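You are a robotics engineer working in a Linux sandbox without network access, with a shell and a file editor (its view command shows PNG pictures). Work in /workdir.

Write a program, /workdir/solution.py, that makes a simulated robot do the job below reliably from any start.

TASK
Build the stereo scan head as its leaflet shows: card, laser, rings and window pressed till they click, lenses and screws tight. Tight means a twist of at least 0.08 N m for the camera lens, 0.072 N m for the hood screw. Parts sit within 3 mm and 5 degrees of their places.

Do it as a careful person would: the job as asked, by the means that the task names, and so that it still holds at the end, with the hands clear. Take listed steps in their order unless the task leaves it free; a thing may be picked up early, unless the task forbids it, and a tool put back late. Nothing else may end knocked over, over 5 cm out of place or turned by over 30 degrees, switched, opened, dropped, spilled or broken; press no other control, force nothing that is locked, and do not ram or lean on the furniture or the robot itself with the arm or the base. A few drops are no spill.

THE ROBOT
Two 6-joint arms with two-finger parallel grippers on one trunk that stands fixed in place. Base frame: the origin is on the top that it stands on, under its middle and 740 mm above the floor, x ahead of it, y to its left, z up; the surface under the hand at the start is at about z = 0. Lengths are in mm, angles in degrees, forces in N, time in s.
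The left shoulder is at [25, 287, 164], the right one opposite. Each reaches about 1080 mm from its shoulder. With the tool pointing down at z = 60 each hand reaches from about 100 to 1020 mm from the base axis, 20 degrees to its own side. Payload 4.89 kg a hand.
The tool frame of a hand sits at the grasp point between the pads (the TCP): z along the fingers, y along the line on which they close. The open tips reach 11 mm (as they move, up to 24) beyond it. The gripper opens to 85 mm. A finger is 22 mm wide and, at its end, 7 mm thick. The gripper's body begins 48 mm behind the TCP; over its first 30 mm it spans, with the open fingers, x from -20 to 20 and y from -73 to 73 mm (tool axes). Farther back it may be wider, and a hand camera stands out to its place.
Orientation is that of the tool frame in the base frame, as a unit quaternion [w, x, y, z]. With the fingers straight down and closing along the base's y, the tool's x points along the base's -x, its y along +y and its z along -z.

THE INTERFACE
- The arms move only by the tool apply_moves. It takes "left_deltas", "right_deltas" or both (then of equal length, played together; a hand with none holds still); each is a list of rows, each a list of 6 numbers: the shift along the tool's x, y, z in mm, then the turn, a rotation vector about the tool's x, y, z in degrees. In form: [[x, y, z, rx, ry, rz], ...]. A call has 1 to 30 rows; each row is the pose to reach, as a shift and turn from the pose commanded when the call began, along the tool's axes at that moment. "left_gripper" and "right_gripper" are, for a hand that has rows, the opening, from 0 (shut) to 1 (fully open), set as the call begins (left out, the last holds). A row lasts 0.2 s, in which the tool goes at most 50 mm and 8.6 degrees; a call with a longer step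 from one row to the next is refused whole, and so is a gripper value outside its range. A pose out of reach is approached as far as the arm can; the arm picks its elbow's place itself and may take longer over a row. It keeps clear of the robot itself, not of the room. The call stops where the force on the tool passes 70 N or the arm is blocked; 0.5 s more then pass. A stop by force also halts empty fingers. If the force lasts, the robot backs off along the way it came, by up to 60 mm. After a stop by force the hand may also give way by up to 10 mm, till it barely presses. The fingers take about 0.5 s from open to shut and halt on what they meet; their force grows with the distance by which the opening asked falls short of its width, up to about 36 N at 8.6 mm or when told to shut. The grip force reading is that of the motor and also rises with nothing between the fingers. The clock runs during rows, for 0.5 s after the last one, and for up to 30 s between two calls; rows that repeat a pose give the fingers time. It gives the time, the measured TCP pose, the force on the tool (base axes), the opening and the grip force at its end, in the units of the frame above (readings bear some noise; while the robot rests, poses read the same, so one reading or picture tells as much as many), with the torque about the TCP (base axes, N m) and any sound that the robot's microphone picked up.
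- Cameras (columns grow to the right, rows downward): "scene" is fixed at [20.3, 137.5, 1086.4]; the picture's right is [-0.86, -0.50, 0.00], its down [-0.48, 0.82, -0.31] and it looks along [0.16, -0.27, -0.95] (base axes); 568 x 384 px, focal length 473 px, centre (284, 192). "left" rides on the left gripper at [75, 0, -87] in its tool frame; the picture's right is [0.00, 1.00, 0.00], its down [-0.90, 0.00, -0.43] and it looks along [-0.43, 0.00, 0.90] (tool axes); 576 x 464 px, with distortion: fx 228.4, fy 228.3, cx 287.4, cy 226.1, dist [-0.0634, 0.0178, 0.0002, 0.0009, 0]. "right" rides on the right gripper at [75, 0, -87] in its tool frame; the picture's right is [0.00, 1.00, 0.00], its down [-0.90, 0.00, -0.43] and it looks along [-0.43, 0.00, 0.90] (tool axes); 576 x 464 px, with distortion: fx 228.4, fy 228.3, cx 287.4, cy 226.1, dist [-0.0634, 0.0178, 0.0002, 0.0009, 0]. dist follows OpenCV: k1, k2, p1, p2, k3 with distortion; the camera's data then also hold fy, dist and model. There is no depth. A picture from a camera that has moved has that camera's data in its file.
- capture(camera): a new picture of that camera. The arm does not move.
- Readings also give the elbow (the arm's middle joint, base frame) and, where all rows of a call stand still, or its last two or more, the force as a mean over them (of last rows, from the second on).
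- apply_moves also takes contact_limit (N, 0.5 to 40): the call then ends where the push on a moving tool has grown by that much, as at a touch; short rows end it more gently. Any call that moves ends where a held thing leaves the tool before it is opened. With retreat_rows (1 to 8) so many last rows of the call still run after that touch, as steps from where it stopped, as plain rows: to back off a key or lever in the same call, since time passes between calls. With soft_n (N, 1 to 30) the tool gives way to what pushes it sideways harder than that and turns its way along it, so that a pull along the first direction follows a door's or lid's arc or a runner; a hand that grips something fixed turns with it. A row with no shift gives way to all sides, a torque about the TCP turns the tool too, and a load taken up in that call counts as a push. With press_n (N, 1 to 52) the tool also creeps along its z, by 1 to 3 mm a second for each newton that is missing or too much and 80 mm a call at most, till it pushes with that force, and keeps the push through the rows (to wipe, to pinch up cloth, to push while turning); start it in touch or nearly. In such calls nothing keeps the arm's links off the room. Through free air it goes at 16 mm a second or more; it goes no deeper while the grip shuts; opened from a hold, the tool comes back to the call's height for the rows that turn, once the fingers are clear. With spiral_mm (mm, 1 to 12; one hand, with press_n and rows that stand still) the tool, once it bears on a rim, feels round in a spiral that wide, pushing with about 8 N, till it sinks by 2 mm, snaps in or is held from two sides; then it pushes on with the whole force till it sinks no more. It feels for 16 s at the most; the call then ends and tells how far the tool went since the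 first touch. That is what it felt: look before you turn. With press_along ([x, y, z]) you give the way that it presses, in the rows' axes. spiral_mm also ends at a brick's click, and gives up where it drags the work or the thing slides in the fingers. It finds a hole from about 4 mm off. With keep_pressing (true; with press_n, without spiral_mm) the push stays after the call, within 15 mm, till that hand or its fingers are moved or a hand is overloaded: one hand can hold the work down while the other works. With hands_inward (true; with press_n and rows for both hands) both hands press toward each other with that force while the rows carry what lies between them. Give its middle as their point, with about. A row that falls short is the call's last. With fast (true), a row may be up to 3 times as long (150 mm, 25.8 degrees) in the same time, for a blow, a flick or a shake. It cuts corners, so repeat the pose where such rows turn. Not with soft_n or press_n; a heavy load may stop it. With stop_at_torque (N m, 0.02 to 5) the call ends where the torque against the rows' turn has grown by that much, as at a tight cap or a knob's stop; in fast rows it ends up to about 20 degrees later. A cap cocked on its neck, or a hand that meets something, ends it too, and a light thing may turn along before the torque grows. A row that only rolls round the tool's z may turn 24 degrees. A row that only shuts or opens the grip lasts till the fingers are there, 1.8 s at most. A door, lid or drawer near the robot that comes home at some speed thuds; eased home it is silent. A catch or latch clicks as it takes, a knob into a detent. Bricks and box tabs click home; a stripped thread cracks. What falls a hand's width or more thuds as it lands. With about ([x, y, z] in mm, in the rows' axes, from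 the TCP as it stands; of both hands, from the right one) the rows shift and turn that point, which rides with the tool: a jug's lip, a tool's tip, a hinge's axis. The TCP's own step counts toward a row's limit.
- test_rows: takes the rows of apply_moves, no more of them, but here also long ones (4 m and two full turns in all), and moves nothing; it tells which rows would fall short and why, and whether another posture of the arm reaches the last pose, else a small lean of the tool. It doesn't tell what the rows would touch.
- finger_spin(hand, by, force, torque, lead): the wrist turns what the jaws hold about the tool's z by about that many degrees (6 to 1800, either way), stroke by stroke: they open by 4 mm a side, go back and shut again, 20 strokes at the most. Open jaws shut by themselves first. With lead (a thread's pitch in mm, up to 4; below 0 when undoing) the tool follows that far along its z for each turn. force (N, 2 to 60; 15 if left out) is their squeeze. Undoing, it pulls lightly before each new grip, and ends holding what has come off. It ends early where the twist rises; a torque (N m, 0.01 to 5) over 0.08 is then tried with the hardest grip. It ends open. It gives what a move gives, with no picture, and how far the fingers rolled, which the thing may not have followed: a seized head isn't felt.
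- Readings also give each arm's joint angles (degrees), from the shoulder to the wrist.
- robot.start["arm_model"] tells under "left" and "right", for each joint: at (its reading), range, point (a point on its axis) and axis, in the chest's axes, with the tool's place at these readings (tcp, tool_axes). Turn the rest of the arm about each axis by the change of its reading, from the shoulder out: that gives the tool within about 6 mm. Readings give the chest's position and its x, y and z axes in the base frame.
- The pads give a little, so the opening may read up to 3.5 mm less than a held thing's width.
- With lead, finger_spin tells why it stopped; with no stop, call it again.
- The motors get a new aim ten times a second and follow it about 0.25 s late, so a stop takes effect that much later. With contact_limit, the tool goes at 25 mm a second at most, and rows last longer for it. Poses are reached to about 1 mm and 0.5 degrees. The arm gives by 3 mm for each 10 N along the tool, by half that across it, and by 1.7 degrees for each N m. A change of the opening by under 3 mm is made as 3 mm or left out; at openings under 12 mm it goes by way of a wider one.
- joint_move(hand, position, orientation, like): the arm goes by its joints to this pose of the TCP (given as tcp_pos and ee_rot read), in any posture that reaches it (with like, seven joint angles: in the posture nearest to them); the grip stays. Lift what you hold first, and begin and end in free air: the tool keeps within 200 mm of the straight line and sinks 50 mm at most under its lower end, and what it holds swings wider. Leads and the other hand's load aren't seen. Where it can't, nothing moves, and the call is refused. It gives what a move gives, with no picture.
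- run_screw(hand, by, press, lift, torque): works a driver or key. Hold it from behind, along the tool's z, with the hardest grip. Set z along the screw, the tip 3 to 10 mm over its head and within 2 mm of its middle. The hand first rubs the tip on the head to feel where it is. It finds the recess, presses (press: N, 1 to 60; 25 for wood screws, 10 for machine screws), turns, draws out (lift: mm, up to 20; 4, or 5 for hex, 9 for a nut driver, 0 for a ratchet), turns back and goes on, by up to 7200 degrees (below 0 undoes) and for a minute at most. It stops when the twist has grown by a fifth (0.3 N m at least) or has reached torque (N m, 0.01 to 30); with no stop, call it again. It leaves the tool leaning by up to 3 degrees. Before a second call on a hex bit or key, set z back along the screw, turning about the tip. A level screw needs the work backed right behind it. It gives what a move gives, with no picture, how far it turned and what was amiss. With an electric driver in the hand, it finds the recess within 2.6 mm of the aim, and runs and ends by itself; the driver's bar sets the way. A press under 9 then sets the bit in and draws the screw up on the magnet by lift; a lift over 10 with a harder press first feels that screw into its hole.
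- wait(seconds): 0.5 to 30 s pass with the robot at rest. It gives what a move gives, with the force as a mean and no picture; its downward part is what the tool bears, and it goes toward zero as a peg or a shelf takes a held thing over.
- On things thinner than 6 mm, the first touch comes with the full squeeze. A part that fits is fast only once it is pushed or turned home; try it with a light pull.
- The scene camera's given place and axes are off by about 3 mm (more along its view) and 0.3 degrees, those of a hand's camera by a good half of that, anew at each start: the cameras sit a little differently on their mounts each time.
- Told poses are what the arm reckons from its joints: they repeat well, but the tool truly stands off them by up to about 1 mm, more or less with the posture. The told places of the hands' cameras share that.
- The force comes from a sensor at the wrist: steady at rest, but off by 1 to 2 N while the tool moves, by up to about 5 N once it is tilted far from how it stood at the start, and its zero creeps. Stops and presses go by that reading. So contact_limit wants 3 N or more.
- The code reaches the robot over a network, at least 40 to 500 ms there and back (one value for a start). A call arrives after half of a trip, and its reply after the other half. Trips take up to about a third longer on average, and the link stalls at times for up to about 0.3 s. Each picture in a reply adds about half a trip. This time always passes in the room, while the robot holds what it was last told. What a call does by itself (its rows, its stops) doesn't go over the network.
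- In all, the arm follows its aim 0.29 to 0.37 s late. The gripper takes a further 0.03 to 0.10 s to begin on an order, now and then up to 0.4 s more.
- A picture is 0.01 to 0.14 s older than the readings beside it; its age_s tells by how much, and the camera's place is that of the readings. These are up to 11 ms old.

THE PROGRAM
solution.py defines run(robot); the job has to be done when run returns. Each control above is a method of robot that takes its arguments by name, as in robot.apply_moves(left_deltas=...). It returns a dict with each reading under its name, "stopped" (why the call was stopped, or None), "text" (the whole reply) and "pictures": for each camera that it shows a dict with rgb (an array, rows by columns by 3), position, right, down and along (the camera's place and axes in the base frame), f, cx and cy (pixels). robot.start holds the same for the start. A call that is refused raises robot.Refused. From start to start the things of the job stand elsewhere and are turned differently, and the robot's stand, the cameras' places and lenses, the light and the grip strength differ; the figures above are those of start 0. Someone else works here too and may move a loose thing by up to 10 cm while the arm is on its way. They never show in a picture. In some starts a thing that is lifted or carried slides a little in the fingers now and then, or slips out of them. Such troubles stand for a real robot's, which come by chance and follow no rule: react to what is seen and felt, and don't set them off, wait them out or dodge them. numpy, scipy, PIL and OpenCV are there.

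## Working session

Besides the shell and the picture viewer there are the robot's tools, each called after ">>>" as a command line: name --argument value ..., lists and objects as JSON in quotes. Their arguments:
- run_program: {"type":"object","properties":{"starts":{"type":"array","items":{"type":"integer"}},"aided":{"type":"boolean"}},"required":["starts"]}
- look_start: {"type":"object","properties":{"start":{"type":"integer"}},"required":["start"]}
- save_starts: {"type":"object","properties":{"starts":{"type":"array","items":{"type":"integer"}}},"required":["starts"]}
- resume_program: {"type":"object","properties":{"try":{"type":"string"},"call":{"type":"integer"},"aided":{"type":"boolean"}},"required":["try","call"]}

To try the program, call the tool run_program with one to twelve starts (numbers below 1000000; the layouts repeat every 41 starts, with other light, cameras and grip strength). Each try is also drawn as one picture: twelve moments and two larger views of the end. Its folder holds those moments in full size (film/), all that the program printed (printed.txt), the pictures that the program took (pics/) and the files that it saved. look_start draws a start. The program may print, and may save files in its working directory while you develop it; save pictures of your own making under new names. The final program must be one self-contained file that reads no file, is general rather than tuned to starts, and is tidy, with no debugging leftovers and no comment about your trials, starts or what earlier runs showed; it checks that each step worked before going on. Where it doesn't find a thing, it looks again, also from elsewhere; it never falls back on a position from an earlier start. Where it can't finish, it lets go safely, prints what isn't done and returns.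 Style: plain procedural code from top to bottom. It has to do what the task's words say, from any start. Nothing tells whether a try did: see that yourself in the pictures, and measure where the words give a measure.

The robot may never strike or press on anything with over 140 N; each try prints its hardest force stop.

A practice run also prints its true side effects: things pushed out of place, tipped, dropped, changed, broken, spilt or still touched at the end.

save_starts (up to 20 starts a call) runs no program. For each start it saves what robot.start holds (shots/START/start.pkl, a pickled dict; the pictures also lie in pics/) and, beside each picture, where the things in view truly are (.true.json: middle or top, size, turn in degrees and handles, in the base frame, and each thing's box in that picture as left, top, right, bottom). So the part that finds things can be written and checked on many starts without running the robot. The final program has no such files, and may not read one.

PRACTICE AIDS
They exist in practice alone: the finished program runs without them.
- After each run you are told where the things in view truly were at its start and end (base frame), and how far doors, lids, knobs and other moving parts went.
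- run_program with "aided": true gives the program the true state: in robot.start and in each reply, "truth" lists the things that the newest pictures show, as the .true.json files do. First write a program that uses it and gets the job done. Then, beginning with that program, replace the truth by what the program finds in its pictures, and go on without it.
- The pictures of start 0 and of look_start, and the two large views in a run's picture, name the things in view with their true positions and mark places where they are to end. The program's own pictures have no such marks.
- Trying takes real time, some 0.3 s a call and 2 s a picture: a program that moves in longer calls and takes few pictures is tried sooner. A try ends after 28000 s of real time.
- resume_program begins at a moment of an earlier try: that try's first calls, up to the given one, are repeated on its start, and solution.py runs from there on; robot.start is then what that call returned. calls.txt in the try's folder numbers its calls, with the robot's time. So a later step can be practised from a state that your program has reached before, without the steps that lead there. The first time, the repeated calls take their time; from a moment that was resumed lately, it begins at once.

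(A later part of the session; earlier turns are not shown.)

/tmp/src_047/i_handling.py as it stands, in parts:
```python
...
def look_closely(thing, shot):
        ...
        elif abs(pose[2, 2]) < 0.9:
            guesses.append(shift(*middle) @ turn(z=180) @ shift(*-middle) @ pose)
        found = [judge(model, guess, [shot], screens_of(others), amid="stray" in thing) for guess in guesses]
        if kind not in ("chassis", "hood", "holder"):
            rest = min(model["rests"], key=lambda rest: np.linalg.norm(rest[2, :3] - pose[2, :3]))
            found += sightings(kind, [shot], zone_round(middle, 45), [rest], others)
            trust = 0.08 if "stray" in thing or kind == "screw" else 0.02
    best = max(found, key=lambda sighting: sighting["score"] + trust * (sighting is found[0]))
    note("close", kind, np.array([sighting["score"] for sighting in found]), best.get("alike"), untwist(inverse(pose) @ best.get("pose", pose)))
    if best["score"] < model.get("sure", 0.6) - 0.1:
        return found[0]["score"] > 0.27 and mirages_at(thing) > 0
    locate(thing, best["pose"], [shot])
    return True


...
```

```bash
cd /workdir; cat src/e_finding.py
```

```text
# ---------------------------------------------------------------- finding things by shape and colour

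COLOURS = "red copper yellow blue green dark hole grey slate steel metal light open".split()


def ramp(value, low, high):
    return np.clip((value - low) / (high - low), 0, 1)


def colours_of(shot):
    """How well each pixel fits each of COLOURS (0 to 1)."""
    if "colours" not in shot:
        red, green, blue, coolness = cv2.split(shot["layers"][:LOWEST_ROW] / FULL["int16"])
        light, top = (red + green + blue) / 3, np.maximum(np.maximum(red, green), blue) + 0.08
        warm, sallow, cool = (red - green) / top, (green - blue) / top, (blue - red) / top
        hues = [ramp(warm, 0.25, 0.4) * ramp(sallow, 0.18, 0.08), ramp(warm, 0.14, 0.24) * ramp(sallow, 0.06, 0.15),
                ramp(sallow, 0.2, 0.35) * ramp(warm, 0.32, 0.2) * ramp(cool, -0.15, -0.3), ramp(cool, 0.33, 0.48),
                ramp(warm, -0.12, -0.27) * ramp(sallow, 0.02, 0.13)]
        plain = 1 - np.maximum.reduce(hues)
        around = cv2.blur(cv2.morphologyEx(cv2.blur(coolness, (3, 3)), cv2.MORPH_OPEN, np.ones((21, 21))), (9, 9))
        washed_out = 1 + 0.5 * ramp(light, 0.6, 0.85)
        steel = ramp(washed_out * (coolness - np.maximum(around, -0.04)), 0.025, 0.09) * ramp(light, 0.15, 0.3)
        tones = [ramp(light, 0.45, 0.3) * plain, ramp(light, 0.65, 0.4),
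                 ramp(light, 0.1, 0.2) * ramp(light, 0.9, 0.78) * ramp(cool, -0.01, 0.06) * plain,
                 ramp(coolness, 0.05, 0.11) * ramp(light, 0.2, 0.3) * plain,
                 steel * plain, ramp(light, 0.25, 0.45) * plain, ramp(light, 0.55, 0.72) * plain,
                 ramp(light, 0.25, 0.45) * np.maximum(ramp(cool, 0.08, 0.03), ramp(light, 0.8, 0.9)) * (1 - hues[1])]
        shot["colours"] = [np.uint8(255 * fit + 0.5) for fit in hues + tones]
    return shot["colours"]


def swatches(model):
    """Points on and round a thing that tell it in a picture: place, normal, colour and group.

    The groups below zero form a halo just outside the body, where the bench should show.
    """
    if "swatches" not in model:
        solids = model["solids"]
        low = np.min([solid["middle"] - solid["half"] for solid in solids], 0) - 6
        high = np.max([solid["middle"] + solid["half"] for solid in solids], 0) + 6
        cloud = np.random.default_rng(0).uniform(low, high, (60000, 3))

        def depth(points):
            return np.min([distance_to(solid, points) for solid in solids], 0)

        cloud = cloud[np.abs(depth(cloud) - 3) < 3]
        normals = unit(np.stack([depth(cloud + 0.01 * axis) - depth(cloud) for axis in np.eye(3)], 1))
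        skin = cloud - depth(cloud)[:, None] * normals
        group = np.argmin([distance_to(solid, cloud) for solid in solids], 0)
        names = np.array([str(solid["colour"]) for solid in solids], "U8")[group]
        names[(np.abs(normals[:, 2]) > 0.01) & (np.abs(normals[:, 2]) < 0.99)] = "None"
        for index, mark in enumerate(model.get("marks", ())):
            inside = distance_to(dict(mark, half=mark["half"] + (0, 0, 99)), skin)
            level = np.abs(skin[:, 2] - mark["middle"][2] - mark["half"][2]) < 0.5
            level &= normals[:, 2] * np.sign(mark["half"][2]) > 0.9
            names[level & (inside < 1)] = "None"
            well = level & (inside < -0.4 * mark["half"][:2].min())
            names[well], group[well] = mark["colour"], len(solids) + index
        rows = []
        for index in np.unique(group):
            mine = np.flatnonzero((group == index) & np.isin(names, COLOURS))[:60 if index < len(solids) else 12]
            rows.append(np.c_[skin[mine] - 0.8 * normals[mine], normals[mine],
                              [COLOURS.index(name) for name in names[mine]], [index] * len(mine)])
        if model["body"]:
            sides = np.c_[normals, -normals].argmax(1)
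            for side in range(6):
                mine = np.flatnonzero((sides == side) & (depth(skin + 3.5 * normals) > 3))[:24]
                rows.append(np.c_[skin[mine] + 3.5 * normals[mine], normals[mine],
                                  [COLOURS.index(model["body"])] * len(mine), [-1 - side] * len(mine)])
        model["swatches"] = np.vstack(rows)
    return model["swatches"]


def likeness(model, poses, shots, strictness=2.0, screens=(), amid=False):
    """How well the pictures show the thing in each of these poses (0 to 1).

    The higher the strictness, the more a single patch of the wrong colour counts. Amid other things, no bench
    need show round it; close to the screens, where shadows are deep, its halo does not count at all.
    """
    marks, poses = swatches(model), np.asarray(poses)
    colour, group = marks[:, 6].astype(int), marks[:, 7].astype(int)
    members, halo = (group[:, None] == np.unique(group)).astype(float), group < 0
    points = marks[:, :3] @ np.swapaxes(poses[:, :3, :3], 1, 2) + poses[:, None, :3, 3]
    normals = marks[:, 3:6] @ np.swapaxes(poses[:, :3, :3], 1, 2)
    found, seen, apart = 0.0, 0.0, ramp(distance_from(screens, points), 15, 40)
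    for shot in shots:
        facing = (unit(camera(shot)[:3, 3] - points) * normals).sum(-1)
        pixels = project(shot, points)
        weight = np.where(halo, ramp(np.abs(facing), 0.45, 0.25), ramp(facing, 0.15, 0.6))
        weight *= sample(unhidden(shot), pixels) * (halo | (points[..., 2] > model.get("shaded below", -np.inf)))
        if screens:
            weight *= np.where(halo, apart, in_view(shot, points.reshape(-1, 3), screens).reshape(weight.shape))
        fits = np.empty(weight.shape)
        for index in np.unique(colour):
            fits[:, colour == index] = sample(colours_of(shot)[index], pixels[:, colour == index])
        if halo.any():
            bare = np.maximum(sample(colours_of(shot)[COLOURS.index("open")], pixels[:, halo]), amid)
            fits[:, halo] = (1 - fits[:, halo]) * (1 - model.get("on bare bench", 0.5) * (1 - bare))
        found += (weight * fits) @ members
        seen += weight @ members
    say = np.minimum(seen / (3 * len(shots)), 1)
    badness = (say * (0.1 + 0.9 * found / (seen + 1e-6)) ** -strictness).sum(1) / (say.sum(1) + 1e-6)
    return ramp(say.sum(1), 0.5, model.get("patches", 2)) / (badness + 1e-6) ** (1 / strictness)


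def best_shots(shots, point, count=4, aslant=0.0):
    """The pictures of one hand that show this point nearest, from about that far (mm) off its plumb line."""
    merit = []
    if not shots:
        return []
    for shot in shots:
        way = camera(shot)[:3, 3] - point
        seen = sample(unhidden(shot), project(shot, np.array([[point]])))[0, 0]
        merit.append(seen / np.hypot(1.5 * (np.hypot(*way[:2]) - aslant), way[2]))
    hand = shots[int(np.argmax(merit))]["hand"]
    ranked = [i for i in np.argsort(merit)[::-1] if merit[i] > 0.62 * max(merit) > 0]
    return [shots[i] for i in ranked if shots[i]["hand"] == hand][:count]


def from_above(shots, layer, height, zone, step, others):
    """A grid over the zone (x0, x1, y0, y1) at this height, and a layer of the pictures on it, less the others."""
    grid = np.mgrid[zone[0]:zone[1]:step, zone[2]:zone[3]:step, height:height + 0.5][..., 0].transpose(1, 2, 0)
    found, seen = 0.0, 1e-4
    for shot in shots:
        pixels = project(shot, grid)
        weight = sample(unhidden(shot), pixels) * unit(camera(shot)[:3, 3] - grid)[..., 2] ** 6
        found, seen = found + weight * sample(layer(shot), pixels), seen + weight
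    plan_view = np.float32(found / seen)
    plain = float(np.median(plan_view))
    for other in others:
        balls = balls_of(MODELS[other["kind"]])
        for (x, y, _), size in zip(carry(other["pose"], balls[:, :3]) - grid[0, 0], balls[:, 3]):
            cv2.circle(plan_view, (round(y / step), round(x / step)), round((size + 2) / step), plain, -1)
    return grid, plan_view


def blobs(shots, colour, height, radius, zone, others):
    """Middles of the blobs of that colour and size in the zone, beside the others; the clearest first."""
    step, index = 1.5 if radius < 8 else 2.0, COLOURS.index(colour)
    grid, plan_view = from_above(shots, lambda shot: colours_of(shot)[index], height, zone, step, others)
    inner, outer = (cv2.GaussianBlur(plan_view, (0, 0), share * radius / step) for share in (0.7, 1.5))
    contrast = inner - outer
    peaks = (contrast == cv2.dilate(contrast, np.ones((int(2 * radius / step) + 1,) * 2))) & (contrast > 0.04)
    return grid[peaks][np.argsort(-contrast[peaks])]


def at_rest(places, rest):
    """Poses of a thing that lies in this way at these places (x, y, yaw)."""
    cosine, sine = np.cos(np.radians(places[:, 2])), np.sin(np.radians(places[:, 2]))
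    ground = np.tile(np.eye(4), (len(places), 1, 1))
    ground[:, 0, 0], ground[:, 0, 1], ground[:, 1, 0], ground[:, 1, 1] = cosine, -sine, sine, cosine
    ground[:, :2, 3] = places[:, :2]
    return ground @ rest


def climb(model, rest, place, shots, steps, turning):
    """The pose near place (x, y, yaw) in which the thing is most like its pictures."""
    swing = np.degrees(1 / max(np.abs(swatches(model)[:, :3] - middle_of(model)).max(), 10))
    moves = np.array(list(itertools.product((0, -1, 1), (0, -1, 1), (0, -swing, swing) if turning else (0,))))
    for step in steps:
        for _ in range(5):
            scores = likeness(model, at_rest(place + step * moves, rest), shots, 0.3)
            place = place + step * moves[scores.argmax()]
            if scores.argmax() == 0:
                break
    return at_rest(place[None], rest)[0], scores.max()


def judge(model, pose, shots, screens=(), reaches=(6, 4, 2.5, 2), tipping=0, amid=False):
    """Refine a thing's pose by its edges, and score how well it fits (0 to 1). With tipping it may rise and tilt."""
    centre = carry(pose, middle_of(model))
    turning = model.get("period") != 0 or abs(pose[2, 2]) < 0.99
    slack = (3, 3, 3 * tipping, 6 * tipping, 6 * tipping, 6 * turning)
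    refined, share, _ = fit(model, pose, shots, slack, shift(*centre), reaches, screens)
    alike = likeness(model, [refined], shots, screens=screens, amid=amid)[0]
    weight = model.get("by edges", 0.5)
    return {"pose": refined, "alike": alike, "share": share, "score": alike ** (1 - weight) * share ** weight}


def seeds(model, shots, zone, others, rise=0):
    """Spots, apart from the others, where the thing's key colour shows, and its heading if that is plain."""
    colour, height, radius, *span = model["key"]
    spots = blobs(shots, colour, height + rise, radius, zone, others)
    spots = [spot for spot in spots if not covered(spot[None], others)][:20]
    if not span:
        return [(spot, None) for spot in spots]
    return [((a + b) / 2, heading(a - b)) for a, b in itertools.permutations(spots, 2)
            if abs(np.linalg.norm(a - b) - span[0]) < 12]


def sightings(kind, shots, zone, rests, others=()):
    """Where the pictures seem to show a thing of this kind, apart from the others; the best first."""
    model, found = MODELS[kind], []
    _, _, radius, *span = model["key"]
    spread = np.linspace(-1, 1, 3 if span or radius < 30 else 7) * max(radius / 2.5, 3)
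    for (spot, bearing), rest in itertools.product(seeds(model, shots, zone, others), rests):
        views = best_shots(shots, spot, *model.get("views", (3,)))
        if not views:
            continue
        period = model.get("period", 360) if abs(rest[2, 2]) > 0.9 else 360
        yaws = [bearing] if span else np.arange(0, max(period, 1), 18 if radius < 30 else 10)
        places = np.array(list(itertools.product(spot[0] + spread, spot[1] + spread, yaws)))
        scores = likeness(model, at_rest(places, rest), views, 0.3).reshape(-1, len(yaws))
        by_yaw = scores.max(0)
        peaks = np.flatnonzero((by_yaw >= np.maximum(np.roll(by_yaw, 1), np.roll(by_yaw, -1))) & (by_yaw > 0.3))
        for index in peaks[np.argsort(-by_yaw[peaks])][:4]:
            start = places[scores[:, index].argmax() * len(yaws) + index]
            pose, alike = climb(model, rest, start, views, (3.0, 1.0), period > 0)
            if alike > 0.5:
                sighting = judge(model, pose, views, screens_of(others))
                if 0.4 < sighting["score"] < 0.7:
                    again = judge(model, sighting["pose"], views, screens_of(others), (8, 5, 3, 2))
                    sighting = max(sighting, again, key=lambda result: result["score"])
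                sighting["score"] *= 0.9 if len(shots) > len(views) == 1 else 1.0
                found.append(dict(sighting, kind=kind, state="loose"))
    return sorted(found, key=lambda sighting: -sighting["score"])


def bands(shots, tint, height, width, zone, others):
    """The clearest bands of that tint and width and of the hood's length, at this height: x, y and heading."""
    grid, plan_view = from_above(shots, lambda shot: np.int16(shot["layers"] @ tint), height, zone, 2.0, others)
    plan_view, size, found = cv2.GaussianBlur(plan_view, (0, 0), 0.8), int(np.hypot(*plan_view.shape)), []
    for yaw in np.arange(0, 180, 1.5):
        onto = shift(*np.array(plan_view.shape) / 2) @ turn(z=yaw) @ shift(-size / 2, -size / 2)
        turned = cv2.warpAffine(plan_view.T, onto[:2, [0, 1, 3]], (size, size),
                                flags=cv2.INTER_LINEAR | cv2.WARP_INVERSE_MAP)
        rise = cv2.blur(np.clip(np.roll(turned, -1, 0) - np.roll(turned, 1, 0), -0.06, 0.06), (117, 1))
        band = np.minimum(np.roll(rise, width // 4, 0), -np.roll(rise, -(width // 4), 0))
        row, column = np.unravel_index(band.argmax(), band.shape)
        found.append((band.max(), *grid[0, 0, :2] + 2 * carry(onto, (column, row, 0))[:2], yaw))
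    found = np.array(found)
    peaks = found[found[:, 0] == ndimage.maximum_filter1d(found[:, 0], 7, mode="wrap")]
    return peaks[np.argsort(-peaks[:, 0])[:3], 1:]


def fallen_hoods(shots, zone, others):
    """Sightings of the hood on its side, where it shows as a light band, or on its roof, as a shaded one."""
    model, found = MODELS["hood"], []
    sides, roof = model["rests"][1:3], model["rests"][3:]
    looks = [((0.3, 0.3, 0.3, 1.5), 58, 44, sides), (DARKER, 49, 52, roof), (DARKER, 58, 52, roof)]
    for tint, height, width, rests in looks:
        for (x, y, yaw), along in itertools.product(bands(shots, tint, height, width, zone, others), (0, -9, 9)):
            views = best_shots(shots, np.array([x, y, height]), 6)
            for rest, flip in itertools.product(rests, (0, 180)) if views else ():
                pose = shift(x, y) @ turn(z=yaw + flip) @ shift(along) @ rest
                sighting = judge(model, pose, views, screens_of(others), (8, 5, 3, 2))
                found.append(dict(sighting, kind="hood", state="loose"))
                if rests is roof:
                    found.append(stray_at("hood", shift(z=height - 49) @ pose, views, others, (10, 8, 5, 3, 2)))
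    return found


def shaken(model, poses, reach, swing):
    """Each pose shifted (mm) and turned (degrees) at random by about so much, and kept above the bench."""
    middle, balls, result = middle_of(model), balls_of(model), poses.copy()
    turns = Rotation.from_rotvec(chance.normal(size=(len(poses), 3)) * swing, degrees=True)
    result[:, :3, :3] = poses[:, :3, :3] @ turns.as_matrix()
    result[:, :3, 3] += (poses - result)[:, :3, :3] @ middle + chance.normal(size=(len(poses), 3)) * reach
    result[:, 2, 3] = np.maximum(result[:, 2, 3], (balls[:, 3] - result[:, 2, :3] @ balls[:, :3].T).max(1))
    return result


def tumble(model, start, shots, swing):
    """The few poses near start, turned by about swing (about its axes), in which a thing is most like its pictures."""
    middle = middle_of(model)
    way = np.mean([camera(shot)[:3, 3] for shot in shots], 0) - carry(start, middle)
    poses = np.tile(start, (1500 if np.min(swing) else 400, 1, 1))
    poses[:, :3, 3] += np.outer(chance.uniform(-25, 25, len(poses)) / way[2], way)
    poses, leaders = shaken(model, poses, model["key"][2] / 4, swing), []
    axes = [2] if model.get("period") == 0 else [0, 2]
    for pose in poses[np.argsort(-likeness(model, poses, shots, 0.3, amid=True))[:150]]:
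        if all((pose * other)[:3, axes].sum(0).min() < 0.9 or np.abs(pose - other)[:3, 3].max() > 10
               for other in leaders):
            leaders.append(pose)
    leaders, lever = leaders[:8 if np.min(swing) else 3], np.abs(swatches(model)[:, :3] - middle).max(0)
    pace = np.degrees(1 / np.hypot(np.roll(lever, 1), np.roll(lever, 2))) * (np.array(swing) > 0)
    for reach in (4, 3, 3, 2, 2, 1.5, 1, 1):
        broods = shaken(model, np.repeat(leaders, 40, 0), reach * np.array([0.7, 0.7, 1.2]), reach * pace)
        broods[::40] = leaders
        scores = likeness(model, broods, shots, 0.3, amid=True).reshape(-1, 40)
        leaders = broods[scores.argmax(1) + 40 * np.arange(len(scores))]
    return leaders[scores.max(1) > max(0.55, 0.85 * scores.max())]


def play_under(thing, others):
    """How far a thing is from touching the bench or one of the others; below zero where it would be in them."""
    balls = balls_of(MODELS[thing["kind"]])
    points = carry(thing["pose"], balls[:, :3])
    return (np.minimum(points[:, 2], distance_from(screens_of(others), points)) - balls[:, 3]).min()


def stray_at(kind, pose, shots, others, reaches=(6, 4, 2.5, 2)):
    """The sighting of a thing near this pose, where it may be raised and tilted if something can bear it."""
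    model, screens = MODELS[kind], screens_of(others)
    sighting = dict(judge(model, pose, shots, screens, reaches, tipping=1, amid=True), kind=kind, state="loose")
    tilt, rise = off_rest(sighting)
    if tilt < (3 if kind == "hood" else 6) and rise < 5:
        sighting.update(judge(model, settled(kind, sighting["pose"]), shots, screens, amid=True))
    else:
        sighting["score"] *= 0.9 + 0.05 * ramp(tilt, 10, 4)
    gap = play_under(sighting, others)
    return dict(sighting, score=sighting["score"] * ramp(gap, -9, -3) * ramp(gap, 50, 3), stray=True)


def strays(kind, shots, zone, others):
    """Sightings of a thing in any attitude: it may be leaning on the others or lying on top of them."""
    model, found = MODELS[kind], []
    alike = [other for other in others if MODELS[other["kind"]]["key"][0] == model["key"][0]]
    spots = []
    for rise, masked in ((5, others), (15, alike), (40, alike)):
        spots += [(spot, bearing) for spot, bearing in seeds(model, shots, zone, masked, rise)[:4]
                  if bearing is not None or all(np.linalg.norm((spot - tried) * (1, 1, 0.3)) > 6 for tried, _ in spots)]
    for spot, bearing in spots:
        views = best_shots(shots, spot)
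        attitudes = [(rest, 180 * (np.abs(rest[2, :3]) > 0.9)) for rest in model["rests"] if bearing is None]
        attitudes.append((turn(z=bearing or 0), 180 if bearing is None else (25, 7, 3)))
        for attitude, swing in attitudes if len(views) > 1 else ():
            poses = tumble(model, frame(spot, attitude[:3, :3]) @ shift(*-middle_of(model)), views, swing)
            found += [stray_at(kind, pose, views, others) for pose in poses]
    return sorted(found, key=lambda sighting: -sighting["score"])


def screens_of(others):
    return [(pose_of(thing), MODELS[thing["kind"]]["solids"]) for thing in others]


def distance_from(screens, points):
    """How far each point is from the nearest of these bodies."""
    free = [distance_to(solid, carry(inverse(pose), points)) for pose, solids in screens for solid in solids]
    return np.min([np.full(points.shape[:-1], np.inf), *free], 0)


def covered(points, others):
    """Whether one of the points lies within the outline of one of these things, seen from above."""
    column = np.vstack([points * (1, 1, 0) + height * UP for height in (4, 9, 15, 25)])
    return distance_from(screens_of(others), column).min() < 2.5


def mottling(kind, pose, shots):
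    """By how much the pictures vary more than a plain face would, where the thing should be patterned."""
    (lines, plain), total = PATTERNS[kind], 0.0
    for shot, (line, normal) in itertools.product(shots, lines):
        points = carry(pose, line)
        facing = unit(camera(shot)[:3, 3] - points.mean(0)) @ pose[:3, :3] @ normal
        tones = sample(shot["layers"], project(shot, points[None]))[0, :, :3].mean(1)
        variation = np.abs(np.diff(tones)).mean() / (tones.mean() + 0.05)
        total += ramp(facing, 0.25, 0.6) * in_view(shot, points).all() * (variation - plain)
    return total


def twins_of(kind, pose):
    """The poses that give a thing the same outline: as it is, spun, flipped, and both."""
    middle = middle_of(MODELS[kind])
    return [pose @ shift(*middle) @ turn(x=flip) @ turn(z=spin * (kind == "sink")) @ shift(*-middle)
            for flip in (0, 180) for spin in (0, 90)]


def locate(thing, pose, shots):
    """Note a thing's new pose. Of twin poses it gets the one that these and the earlier pictures bear out."""
    kind, last = thing["kind"], thing["pose"]
    if kind in (*PATTERNS, "window"):
        pose = max(twins_of(kind, pose),
                   key=lambda twin: abs(twin[:3, 0] @ last[:3, 0]) + 2 * twin[:3, 2] @ last[:3, 2])
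        signs = [mottling(kind, twin, shots) if kind in PATTERNS
                 else len(shots) * judge(MODELS[kind], twin, shots)["share"] for twin in twins_of(kind, pose)]
        signs = np.array(signs) + 0.7 * thing.get("signs", 0) * (np.linalg.norm((pose - last)[:3, 3]) < 8)
        pose, thing["signs"] = twins_of(kind, pose)[signs.argmax()], signs[np.arange(4) ^ signs.argmax()]
    thing["pose"] = pose
```

```bash
cd /workdir; cat src/g_survey.py
```

```text
# ---------------------------------------------------------------- taking stock

MIDDLE = np.array([320.0, -80.0, 0.0])      # where both hands reach well
EASIEST_FIRST = "chassis hood holder driver card module laser window ring lens sink screw".split()
# What to find again before a lost thing: the card may be in the holder, and the driver's shaft looks like a screw.
CHECKED_FIRST = {"card": "holder", "screw": "driver"}
# Where each hand's camera looks the bench over: x, y (from the tape), z and its lean towards the far side.
OUTLOOKS = {"left": [(290, -40, 390, 35), (380, 10, 300, 0), (380, -190, 300, 0), (240, -190, 300, 0),
                     (110, -190, 300, 0), (100, 10, 300, 0), (240, 10, 300, 0)],
            "right": [(290, -490, 390, 35), (380, -570, 300, 0), (380, -380, 300, 0), (240, -380, 300, 0),
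                      (100, -380, 300, 0), (100, -570, 300, 0), (240, -570, 300, 0)]}


def follow_tape(shots):
    """Find the yellow tape left of the work area, and by it the corner in which the bench stands, if it shows."""
    grid, marks = np.mgrid[-200:900:5, -500:620:4, 0:1][..., 0].transpose(1, 2, 0), False
    for shot in shots:
        yellow = sample(shot["layers"], project(shot, grid)) @ TINTS["yellow"]
        ridge = yellow - np.maximum(np.roll(yellow, 4, 1), np.roll(yellow, -4, 1))
        seen = in_view(shot, grid.reshape(-1, 3)).reshape(ridge.shape)
        marks |= ndimage.binary_opening(seen & (ridge > 0.12), np.ones((8, 1)))
    column = ndimage.uniform_filter1d(marks.sum(0, float), 3).argmax()
    if marks[:, column].sum() > 25:
        end, tape, _ = grid[marks[:, column], column][-1]
        bench.update(tape=tape, zone=(-60, 660, tape - 780, tape + 160), depth=max(bench["depth"], end - 5))
        note("bench", end, tape)


def find_bench(robot):
    """Find out how the bench stands to the robot, looking to the sides if need be. Tells whether that worked."""
    follow_tape([develop(picture, name, tool(name if name in HANDS else "left"), 85, bench["zone"])
                 for name, picture in robot.start["pictures"].items()])
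    for swing, hand in itertools.product((0, 50, -100), HANDS):
        if bench["tape"] is None:
            glide(robot, hand, aim[hand] @ turn(z=swing))
            follow_tape([snap(robot, hand)])
    return bench["tape"] is not None


def outlook(hand, eye, lean):
    """Two free poses side by side for a pair of pictures from about there."""
    for yaw, ahead in [(0, 0), (0, 50), *itertools.product((-40, 40, -80, 80), (0, 50))]:
        first = fingers_down(eye, yaw) @ shift(-ahead) @ turn(y=-lean) @ shift(-75, 0, 87)
        poses = [first, first @ shift(y=45 if hand == "right" else -45)]
        if room(hand, poses, 9) > 10:
            return poses
    raise Trouble(f"the {hand} hand cannot look from there")


def survey(robot, scatter):
    """Pairs of pictures from all over the bench, taken up to scatter (mm) beside the outlooks."""
    pairs, left_over = [], []
    for hand in HANDS:
        set_grip(robot, hand, 9)
        for x, y, z, lean in OUTLOOKS[hand] + left_over:
            eye = (x, y + bench["tape"], z) + chance.uniform(-scatter, scatter, 3) * (1, 1, 0)
            try:
                first, second = outlook(hand, eye, lean)
                travel(robot, hand, first)
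                shot = snap(robot, hand)
                glide(robot, hand, second, 200)
                pairs.append([shot, snap(robot, hand)])
            except Trouble:
                left_over.append((x, y, z, lean))
        park(robot, hand)
    if len(pairs) < 6:
        raise Trouble("the hands get no view of the bench")
    return pairs


def viewpoints(hand, point, height, count, aside=0):
    """Free poses that show the point to the hand's camera, from headings as far apart as may be."""
    poses = [fingers_down((point[0], point[1], height), yaw) @ shift(-30, aside) for yaw in range(-180, 180, 20)]
    poses = [pose for pose in poses if room(hand, [pose], opening(hand), held[hand]) > 15]
    poses.sort(key=lambda pose: solve_arm(hand, pose)[5])
    if len(poses) > count:
        poses = [poses[int((i + 0.5) * len(poses) / count)] for i in range(count)]
    return poses[::-1] if joints(hand)[5] > 0 else poses


def calibrate(robot, hand, targets, shots):
    """Find how the camera sits on its mount, by looking at one thing from all sides."""
    for target in targets:
        poses = viewpoints(hand, target["pose"][:3, 3], 95, 4)
        if len(poses) < 4 or np.ptp([solve_arm(hand, pose)[5] for pose in poses]) < 120:
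            continue
        views = best_shots([shot for shot in shots if shot["hand"] == hand], target["pose"][:3, 3], 3)
        for pose in poses:
            travel(robot, hand, pose)
            views.append(snap(robot, hand))
        _, share, _ = fit(MODELS[target["kind"]], target["pose"], views, (4, 4, 0, 0, 0, 2),
                          reaches=(10, 7, 4, 3, 2, 2), calibrate=True)
        note("calibrated", hand, target["kind"], round(share, 2), untwist(mount[hand]))
        if share > 0.45:
            return
        mount[hand] = np.eye(4)


def zone_round(point, reach):
    """The part of the bench (x0, x1, y0, y1) within that reach of a point."""
    low, high = np.reshape(bench["zone"], (2, 2)).T
    middle = np.clip(point[:2], low, high)
    return np.c_[np.maximum(middle - reach, low), np.minimum(middle + reach, high)].ravel()


def mirages_at(thing):
    """How often such a thing has been seen at this place and then not found there."""
    middle = core_of(thing).mean(0)
    return sum(kind == thing["kind"] and np.linalg.norm(middle - spot) < 18 for kind, spot in bench["mirages"])


def mistrust(thing):
    bench["mirages"].append((thing["kind"], core_of(thing).mean(0)))


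def recognise(kind, shots, zone, doubt=0.0, near=False):
    """Add the things of this kind that the pictures show and that are not yet accounted for.

    Only a kind that has been upset may lie in any way; unless seen from near by, it then counts as just glimpsed.
    """
    model, others, upset = MODELS[kind], standing(), kind in bench["upset"]
    found = sightings(kind, shots, zone, model["rests"][:None if upset else 1], others)
    if kind == "card":
        found = [sighting for sighting in found if sighting["pose"][2, 2] < 0.9] + cards_in_holder(shots)
    if kind == "hood" and upset:
        found += fallen_hoods(shots, zone, others)
    if upset and (near or max([sighting["score"] for sighting in found], default=0) < 0.8):
        found += strays(kind, shots, zone, others)
    for sighting in found:
        spots = carry(sighting["pose"], balls_of(model)[:, :3])
        if not near and settled(kind, sighting["pose"])[2, 2] != model["rests"][0][2, 2]:
            sighting["score"] *= 0.93
        if sighting["pose"][2, 2] < -0.9:
            sighting["score"] *= 0.82
        if clutter_distance(spots * (1, 1, 0) + 78 * UP).min() < 12 and not near:
            sighting["score"] *= 0.6
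        sighting["score"] *= 0.87 ** mirages_at(sighting) * (distance_from(ROBOT, spots.mean(0)) > 0)
    for sighting in sorted(found, key=lambda sighting: -sighting["score"]):
        wanted = model["count"] > sum(thing["kind"] == kind for thing in things)
        if not wanted or sighting["score"] <= model.get("sure", 0.6) - doubt:
            break
        beside = [other for other in standing() if other is not sighting.get("holder")]
        if play_under(sighting, beside) > -6 if "stray" in sighting else not covered(core_of(sighting), beside):
            things.append(dict(sighting, glimpsed=upset and not near and "holder" not in sighting))
            if near:
                locate(things[-1], sighting["pose"], shots)
            note("found", kind, sighting["score"], things[-1]["pose"][:3, 3], things[-1]["pose"][:3, 2], near, off_rest(things[-1]))


def core_of(thing):
    """Points along the middle of a thing."""
    model = MODELS[thing["kind"]]
    return carry(thing["pose"], (balls_of(model)[:, :3] + middle_of(model)) / 2)


def cards_in_holder(shots):
    """The ways in which the card may stand in the holder's slot, with their scores."""
    found = []
    for holder in [thing for thing in things if thing["kind"] == "holder"]:
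        views = best_shots(shots, holder["pose"][:3, 3], *MODELS["card"]["views"])
        for first, second in itertools.product((0, 180), repeat=2) if views else ():
            pose = holder["pose"] @ turn(z=first) @ shift(0, -24.6, 4) @ turn(z=second)
            sighting = judge(MODELS["card"], pose, views, screens_of([holder]), amid=True)
            found.append(dict(sighting, kind="card", state="loose", pose=pose, holder=holder))
    return found


def take_stock(robot):
    """Look the whole bench over: find the head, the loose things and whatever else stands about."""
    first_time = bench["clutter"] is None
    pairs = survey(robot, 0 if first_time else 45)
    shots = [shot for pair in pairs for shot in pair if shot["tool"][2, 2] < -0.95]
    things[:] = [thing for thing in things
                 if thing["state"] != "loose" or thing.get("misfit") and not thing.get("astray")]
    bench["points"] = np.vstack([depth_points(*pair) for pair in pairs])
    if first_time:
        follow_tape([pair[0] for pair in pairs])
        map_clutter()
        targets = []
        for kind in ("chassis", "ring"):
            found = sightings(kind, shots[::2], bench["zone"], MODELS[kind]["rests"][:1])
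            targets += sorted(found, key=lambda sighting: -sighting["share"])[:MODELS[kind]["count"]]
        for hand in HANDS:
            calibrate(robot, hand, [target for target in targets if target["share"] > 0.4], shots)
        bench["points"] = np.vstack([depth_points(*pair) for pair in pairs])
    elif fitted():
        find_head(best_shots(shots, head_pose()[:3, 3], 6) or shots)
    map_clutter()
    for doubt, kind in itertools.product((0.0, 0.13), EASIEST_FIRST):
        if MODELS[kind]["count"] > sum(thing["kind"] == kind for thing in things):
            recognise(kind, shots, bench["zone"], doubt)
    bench["mirages"] = [(kind, spot) for kind, spot in bench["mirages"] if loose(kind)]    # else start afresh
    map_clutter()


def look_round(robot, point, count=3, near=False):
    """Pictures of the bench round a point, by the hand that gets the better views; from near by they are aslant."""
    options = []
    stations = [(0.0, point[2] + 95, 100), (0.0, point[2] + 95, -100), (0.1, point[2] + 135, 90)] if near else []
    stations += [(0.0, 170, 0), (0.25, 170, 0), (0.5, 190, 0)]
    for hand, (pull, height, aside) in itertools.product(HANDS, stations):
        blinkered = held[hand] is not None and held[hand]["kind"] == "hood"      # it sees only what lies to its sides
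        poses = viewpoints(hand, point + pull * (MIDDLE - point), height, count, 130 if blinkered else aside)
        distance = np.linalg.norm(tool(hand)[:3, 3] - point)
        merit = len(poses) - 4 * pull - 0.8 * (held[hand] is not None) - distance / 2000
        if poses:
            merit += near * (np.ptp([solve_arm(hand, pose)[5] for pose in poses]) / 100 + 1.5 * (aside != 0))
            options.append((merit, hand, poses))
    if not options:
        raise Trouble("no hand gets a view of the place")
    _, hand, poses = max(options, key=lambda option: option[0])
    if held[hand] is None:
        set_grip(robot, hand, 9)
    shots = []
    for pose in poses:
        travel(robot, hand, pose)
        shots.append(snap(robot, hand))
    return shots


def seek(robot, thing):
    """Look for a thing round its last place, or from near by at one that has just been glimpsed."""
    kind, near = thing["kind"], bool(thing.get("glimpsed"))
    point = carry(thing["pose"], middle_of(MODELS[kind]))
    shots = look_round(robot, point, 3 + near, near)
    forget(thing)
    if fitted() and np.linalg.norm(head_pose()[:3, 3] - point) < 200 and not track_head(shots):
        find_head(shots)
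    zone = zone_round(point, 240 if not near else 130 if len(MODELS[kind]["key"]) > 3 else 70)
    if kind in CHECKED_FIRST and not near:
        known = [other for other in things if other["kind"] == CHECKED_FIRST[kind]]
        for other in known:
            forget(other)
        recognise(CHECKED_FIRST[kind], shots, zone)
        things.extend(known if all(other["kind"] != CHECKED_FIRST[kind] for other in things) else ())
    count = len(things)
    for doubt in (0.0, 0.13):
        if len(things) == count:
            recognise(kind, shots, zone, doubt, near)
    if near and len(things) == count:
        mistrust(thing)
    map_clutter()


# ---------------------------------------------------------------- keeping track of the head

EDGED = ("chassis", "sink", "laser", "module", "hood", "ring")     # the parts whose edges mark the head


def fitted():
    return sorted([thing for thing in things if thing["state"] == "fitted"], key=lambda thing: thing["rank"])


def head_pose():
    return fitted()[0]["pose"]


def add_to_head(thing, seat):
    """Count the thing as part of the head, and rebuild the model of what the head looks like."""
    thing.update(pose=head_pose() @ seat if fitted() else thing["pose"], rank=thing.get("rank", len(fitted())))
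    thing.update(state="fitted", seat=seat)
    parts, kinds = fitted(), [part["kind"] for part in fitted()]
    model = {"solids": [], "marks": [], "body": None if "hood" in kinds else "grey"}
    for part in parts[kinds.index("hood") if "hood" in kinds else 0:]:
        place = part["seat"][:3, 3]
        model["marks"] = [mark for mark in model["marks"] if np.linalg.norm((mark["middle"] - place)[:2]) > 1]
        for key in ("solids", "marks"):
            model[key] += [dict(solid, middle=solid["middle"] + place, edged=solid["edged"] and part["kind"] in EDGED)
                           for solid in MODELS[part["kind"]].get(key, ())]
    if "hood" in kinds:
        model["solids"][0] = block(234, 58, 0, LEDGE + HOOD_TOP, "light", corner=2)
    MODELS["head"] = model


def match_head(shots, guesses):
    """Fit the head's edges from each guess in turn. Returns the best share of edges found, and that pose."""
    results = []
    for guess in guesses:
        pose, share, count = fit(MODELS["head"], guess, shots, (3, 3, 0, 0, 0, 2), reaches=(7, 4, 2.5, 2))
        results.append((share * (count > 60) + 0.06 * (not results), pose))
        if results[-1][0] > 0.9:
            break
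    return max(results, key=lambda result: result[0])


def track_head(shots, guesses=()):
    """Follow the head by its edges, from its last pose or the guesses. Tells whether it was there."""
    share, pose = match_head(shots, [head_pose(), *guesses])
    note("head", share, untwist(inverse(head_pose()) @ pose))
    if share > 0.6:
        for part in fitted():
            part["pose"] = pose @ part["seat"]
    return share > 0.6


def swung_heads():
    """Poses that the head may have taken by turning along with a part that was screwed in."""
    pivots = [thing["pose"] for thing in things if thing["state"] == "started"] or [fitted()[-1]["pose"]]
    return [pivots[0] @ turn(z=-angle) @ inverse(pivots[0]) @ head_pose() for angle in range(3, 28, 3)]


def find_head(shots):
    """Search the pictures for the head, within a hand's length of its last pose."""
    model, (x, y), yaw = MODELS["head"], head_pose()[:2, 3], heading(head_pose()[:3, 0])
    offsets, best = np.arange(-110, 111, 10), []
    for swing in range(-64, 65, 8):
        places = np.array(list(itertools.product(x + offsets, y + offsets, [yaw + swing])))
        scores = likeness(model, at_rest(places, shift()), shots[:3], 0.3)
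        best.append((scores.max(), *places[scores.argmax()]))
    guesses = [climb(model, shift(), np.array(place[1:]), shots[:3], (3.0, 1.0), True)[0]
               for place in sorted(best)[-4:]]
    guesses = [guess @ shift(x=along) for guess in guesses[::-1] for along in (0, -6, 6)] + swung_heads()
    if track_head(shots, guesses):
        return True
    _, pose = match_head(shots, guesses)       # its long sides may match at any place along them
    return track_head(shots, [pose @ shift(x=along) for along in range(-108, 109, 6)])


def see_head(robot, shot):
    """Update the head's pose from this picture; if it is not there, look for it."""
    nearby = [head_pose() @ shift(x, y) for x, y in ((5, 0), (-5, 0), (0, 6), (0, -6), (11, 0), (-11, 0))]
    if not track_head([shot], nearby) and not track_head([shot], swung_heads()):
        if not find_head(look_round(robot, head_pose()[:3, 3])):
            raise Trouble("the head is not where it was")
        map_clutter()
```

```bash
cd /workdir; dev/build /tmp/final_check.py; awk 'length>120' /tmp/final_check.py | wc -l; cat > /tmp/lint.py <<'E'
import ast,sys,re
src=open(sys.argv[1]).read(); t=ast.parse(src)
loads=[n.id for n in ast.walk(t) if isinstance(n,ast.Name) and isinstance(n.ctx,ast.Load)]
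for n in t.body:
    if isinstance(n,(ast.FunctionDef,ast.ClassDef)) and n.name not in loads: print('unused def',n.name)
    if isinstance(n,ast.Assign):
        for m in ast.walk(n):
            if isinstance(m,ast.Name) and isinstance(m.ctx,ast.Store) and m.id not in loads: print('unused global',m.id)
    if isinstance(n,(ast.Import,ast.ImportFrom)):
        for a in n.names:
            if (a.asname or a.name) not in loads: print('unused import',a.name)
    if isinstance(n,ast.FunctionDef):
        l={m.id for m in ast.walk(n) if isinstance(m,ast.Name) and isinstance(m.ctx,ast.Load)}
        s={m.id for m in ast.walk(n) if isinstance(m,ast.Name) and isinstance(m.ctx,ast.Store)}|{a.arg for a in n.args.args}
        for x in s-l-{'_'}: print('unused local',n.name,x)
from collections import Counter
c=Counter(m.value for m in ast.walk(t) if isinstance(m,ast.Constant) and isinstance(m.value,str) and len(m.value)<16)
print([k for k,v in c.items() if v==1])
E
python3 /tmp/lint.py /tmp/final_check.py; grep -n -i -E 'start [0-9]|trial|debug|earlier run|truth|open\(|pickle|note\(' /tmp/final_check.py; diff <(cat src/*.py) <(cat /tmp/src_047/*.py) && echo same
```

```text
/tmp/final_check.py 2451 lines; long: 0
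0
unused def run
['uint8', 'present', 'alike', 'force', 'scene', '_ee_rot', 'nij,kj->nki', 'constant', 'position', '_tcp_pos', '_width', ' slid in the ', 'U8', ' does not go in', 'hold nothing', ' is not tight', ': done', 'not done: ', 'down', 'along', 'rgb', 'fy', 'cx', 'cy', 'heard', '_joint angles', 'wrap', 'snap', 'click', '([\\d.]+) N m', '; trying again', ', ', '_deltas']
same
```

```bash
cd /workdir; sed -i 's/return {"pose": refined, "alike": alike, "share": share,/return {"pose": refined, "share": share,/' src/e_finding.py; sed -i 's/ best.get("alike"),//' src/i_handling.py; grep -n '"alike"' src/*.py dev/*.py dev/sm dev/rep | head; dev/build solution.py; python3 /tmp/lint.py solution.py | head -3; awk 'length>120' solution.py | wc -l; head -20 solution.py; cp -r src /tmp/src_048; cp solution.py /tmp/solution_048.py
```

```text
solution.py 2451 lines; long: 0
unused def run
['uint8', 'present', 'force', 'scene', '_ee_rot', 'nij,kj->nki', 'constant', 'position', '_tcp_pos', '_width', ' slid in the ', 'U8', ' does not go in', 'hold nothing', ' is not tight', ': done', 'not done: ', 'down', 'along', 'rgb', 'fy', 'cx', 'cy', 'heard', '_joint angles', 'wrap', 'snap', 'click', '([\\d.]+) N m', '; trying again', ', ', '_deltas']
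0
"""Builds the stereo scan head as its leaflet shows.

The hand cameras look the bench over, and each part is found by its colours and edges. Then, step by step,
a part is picked up (passed from hand to hand if it lies on its side), felt into its seat, pressed till it
clicks or screwed tight with the fingers, and checked by touch.
"""
import itertools
import re

import cv2
import numpy as np
from scipy import ndimage
from scipy.spatial.transform import Rotation

HANDS = ("left", "right")
OTHER = {"left": "right", "right": "left"}
UP = np.array([0.0, 0.0, 1.0])


class Trouble(Exception):
```

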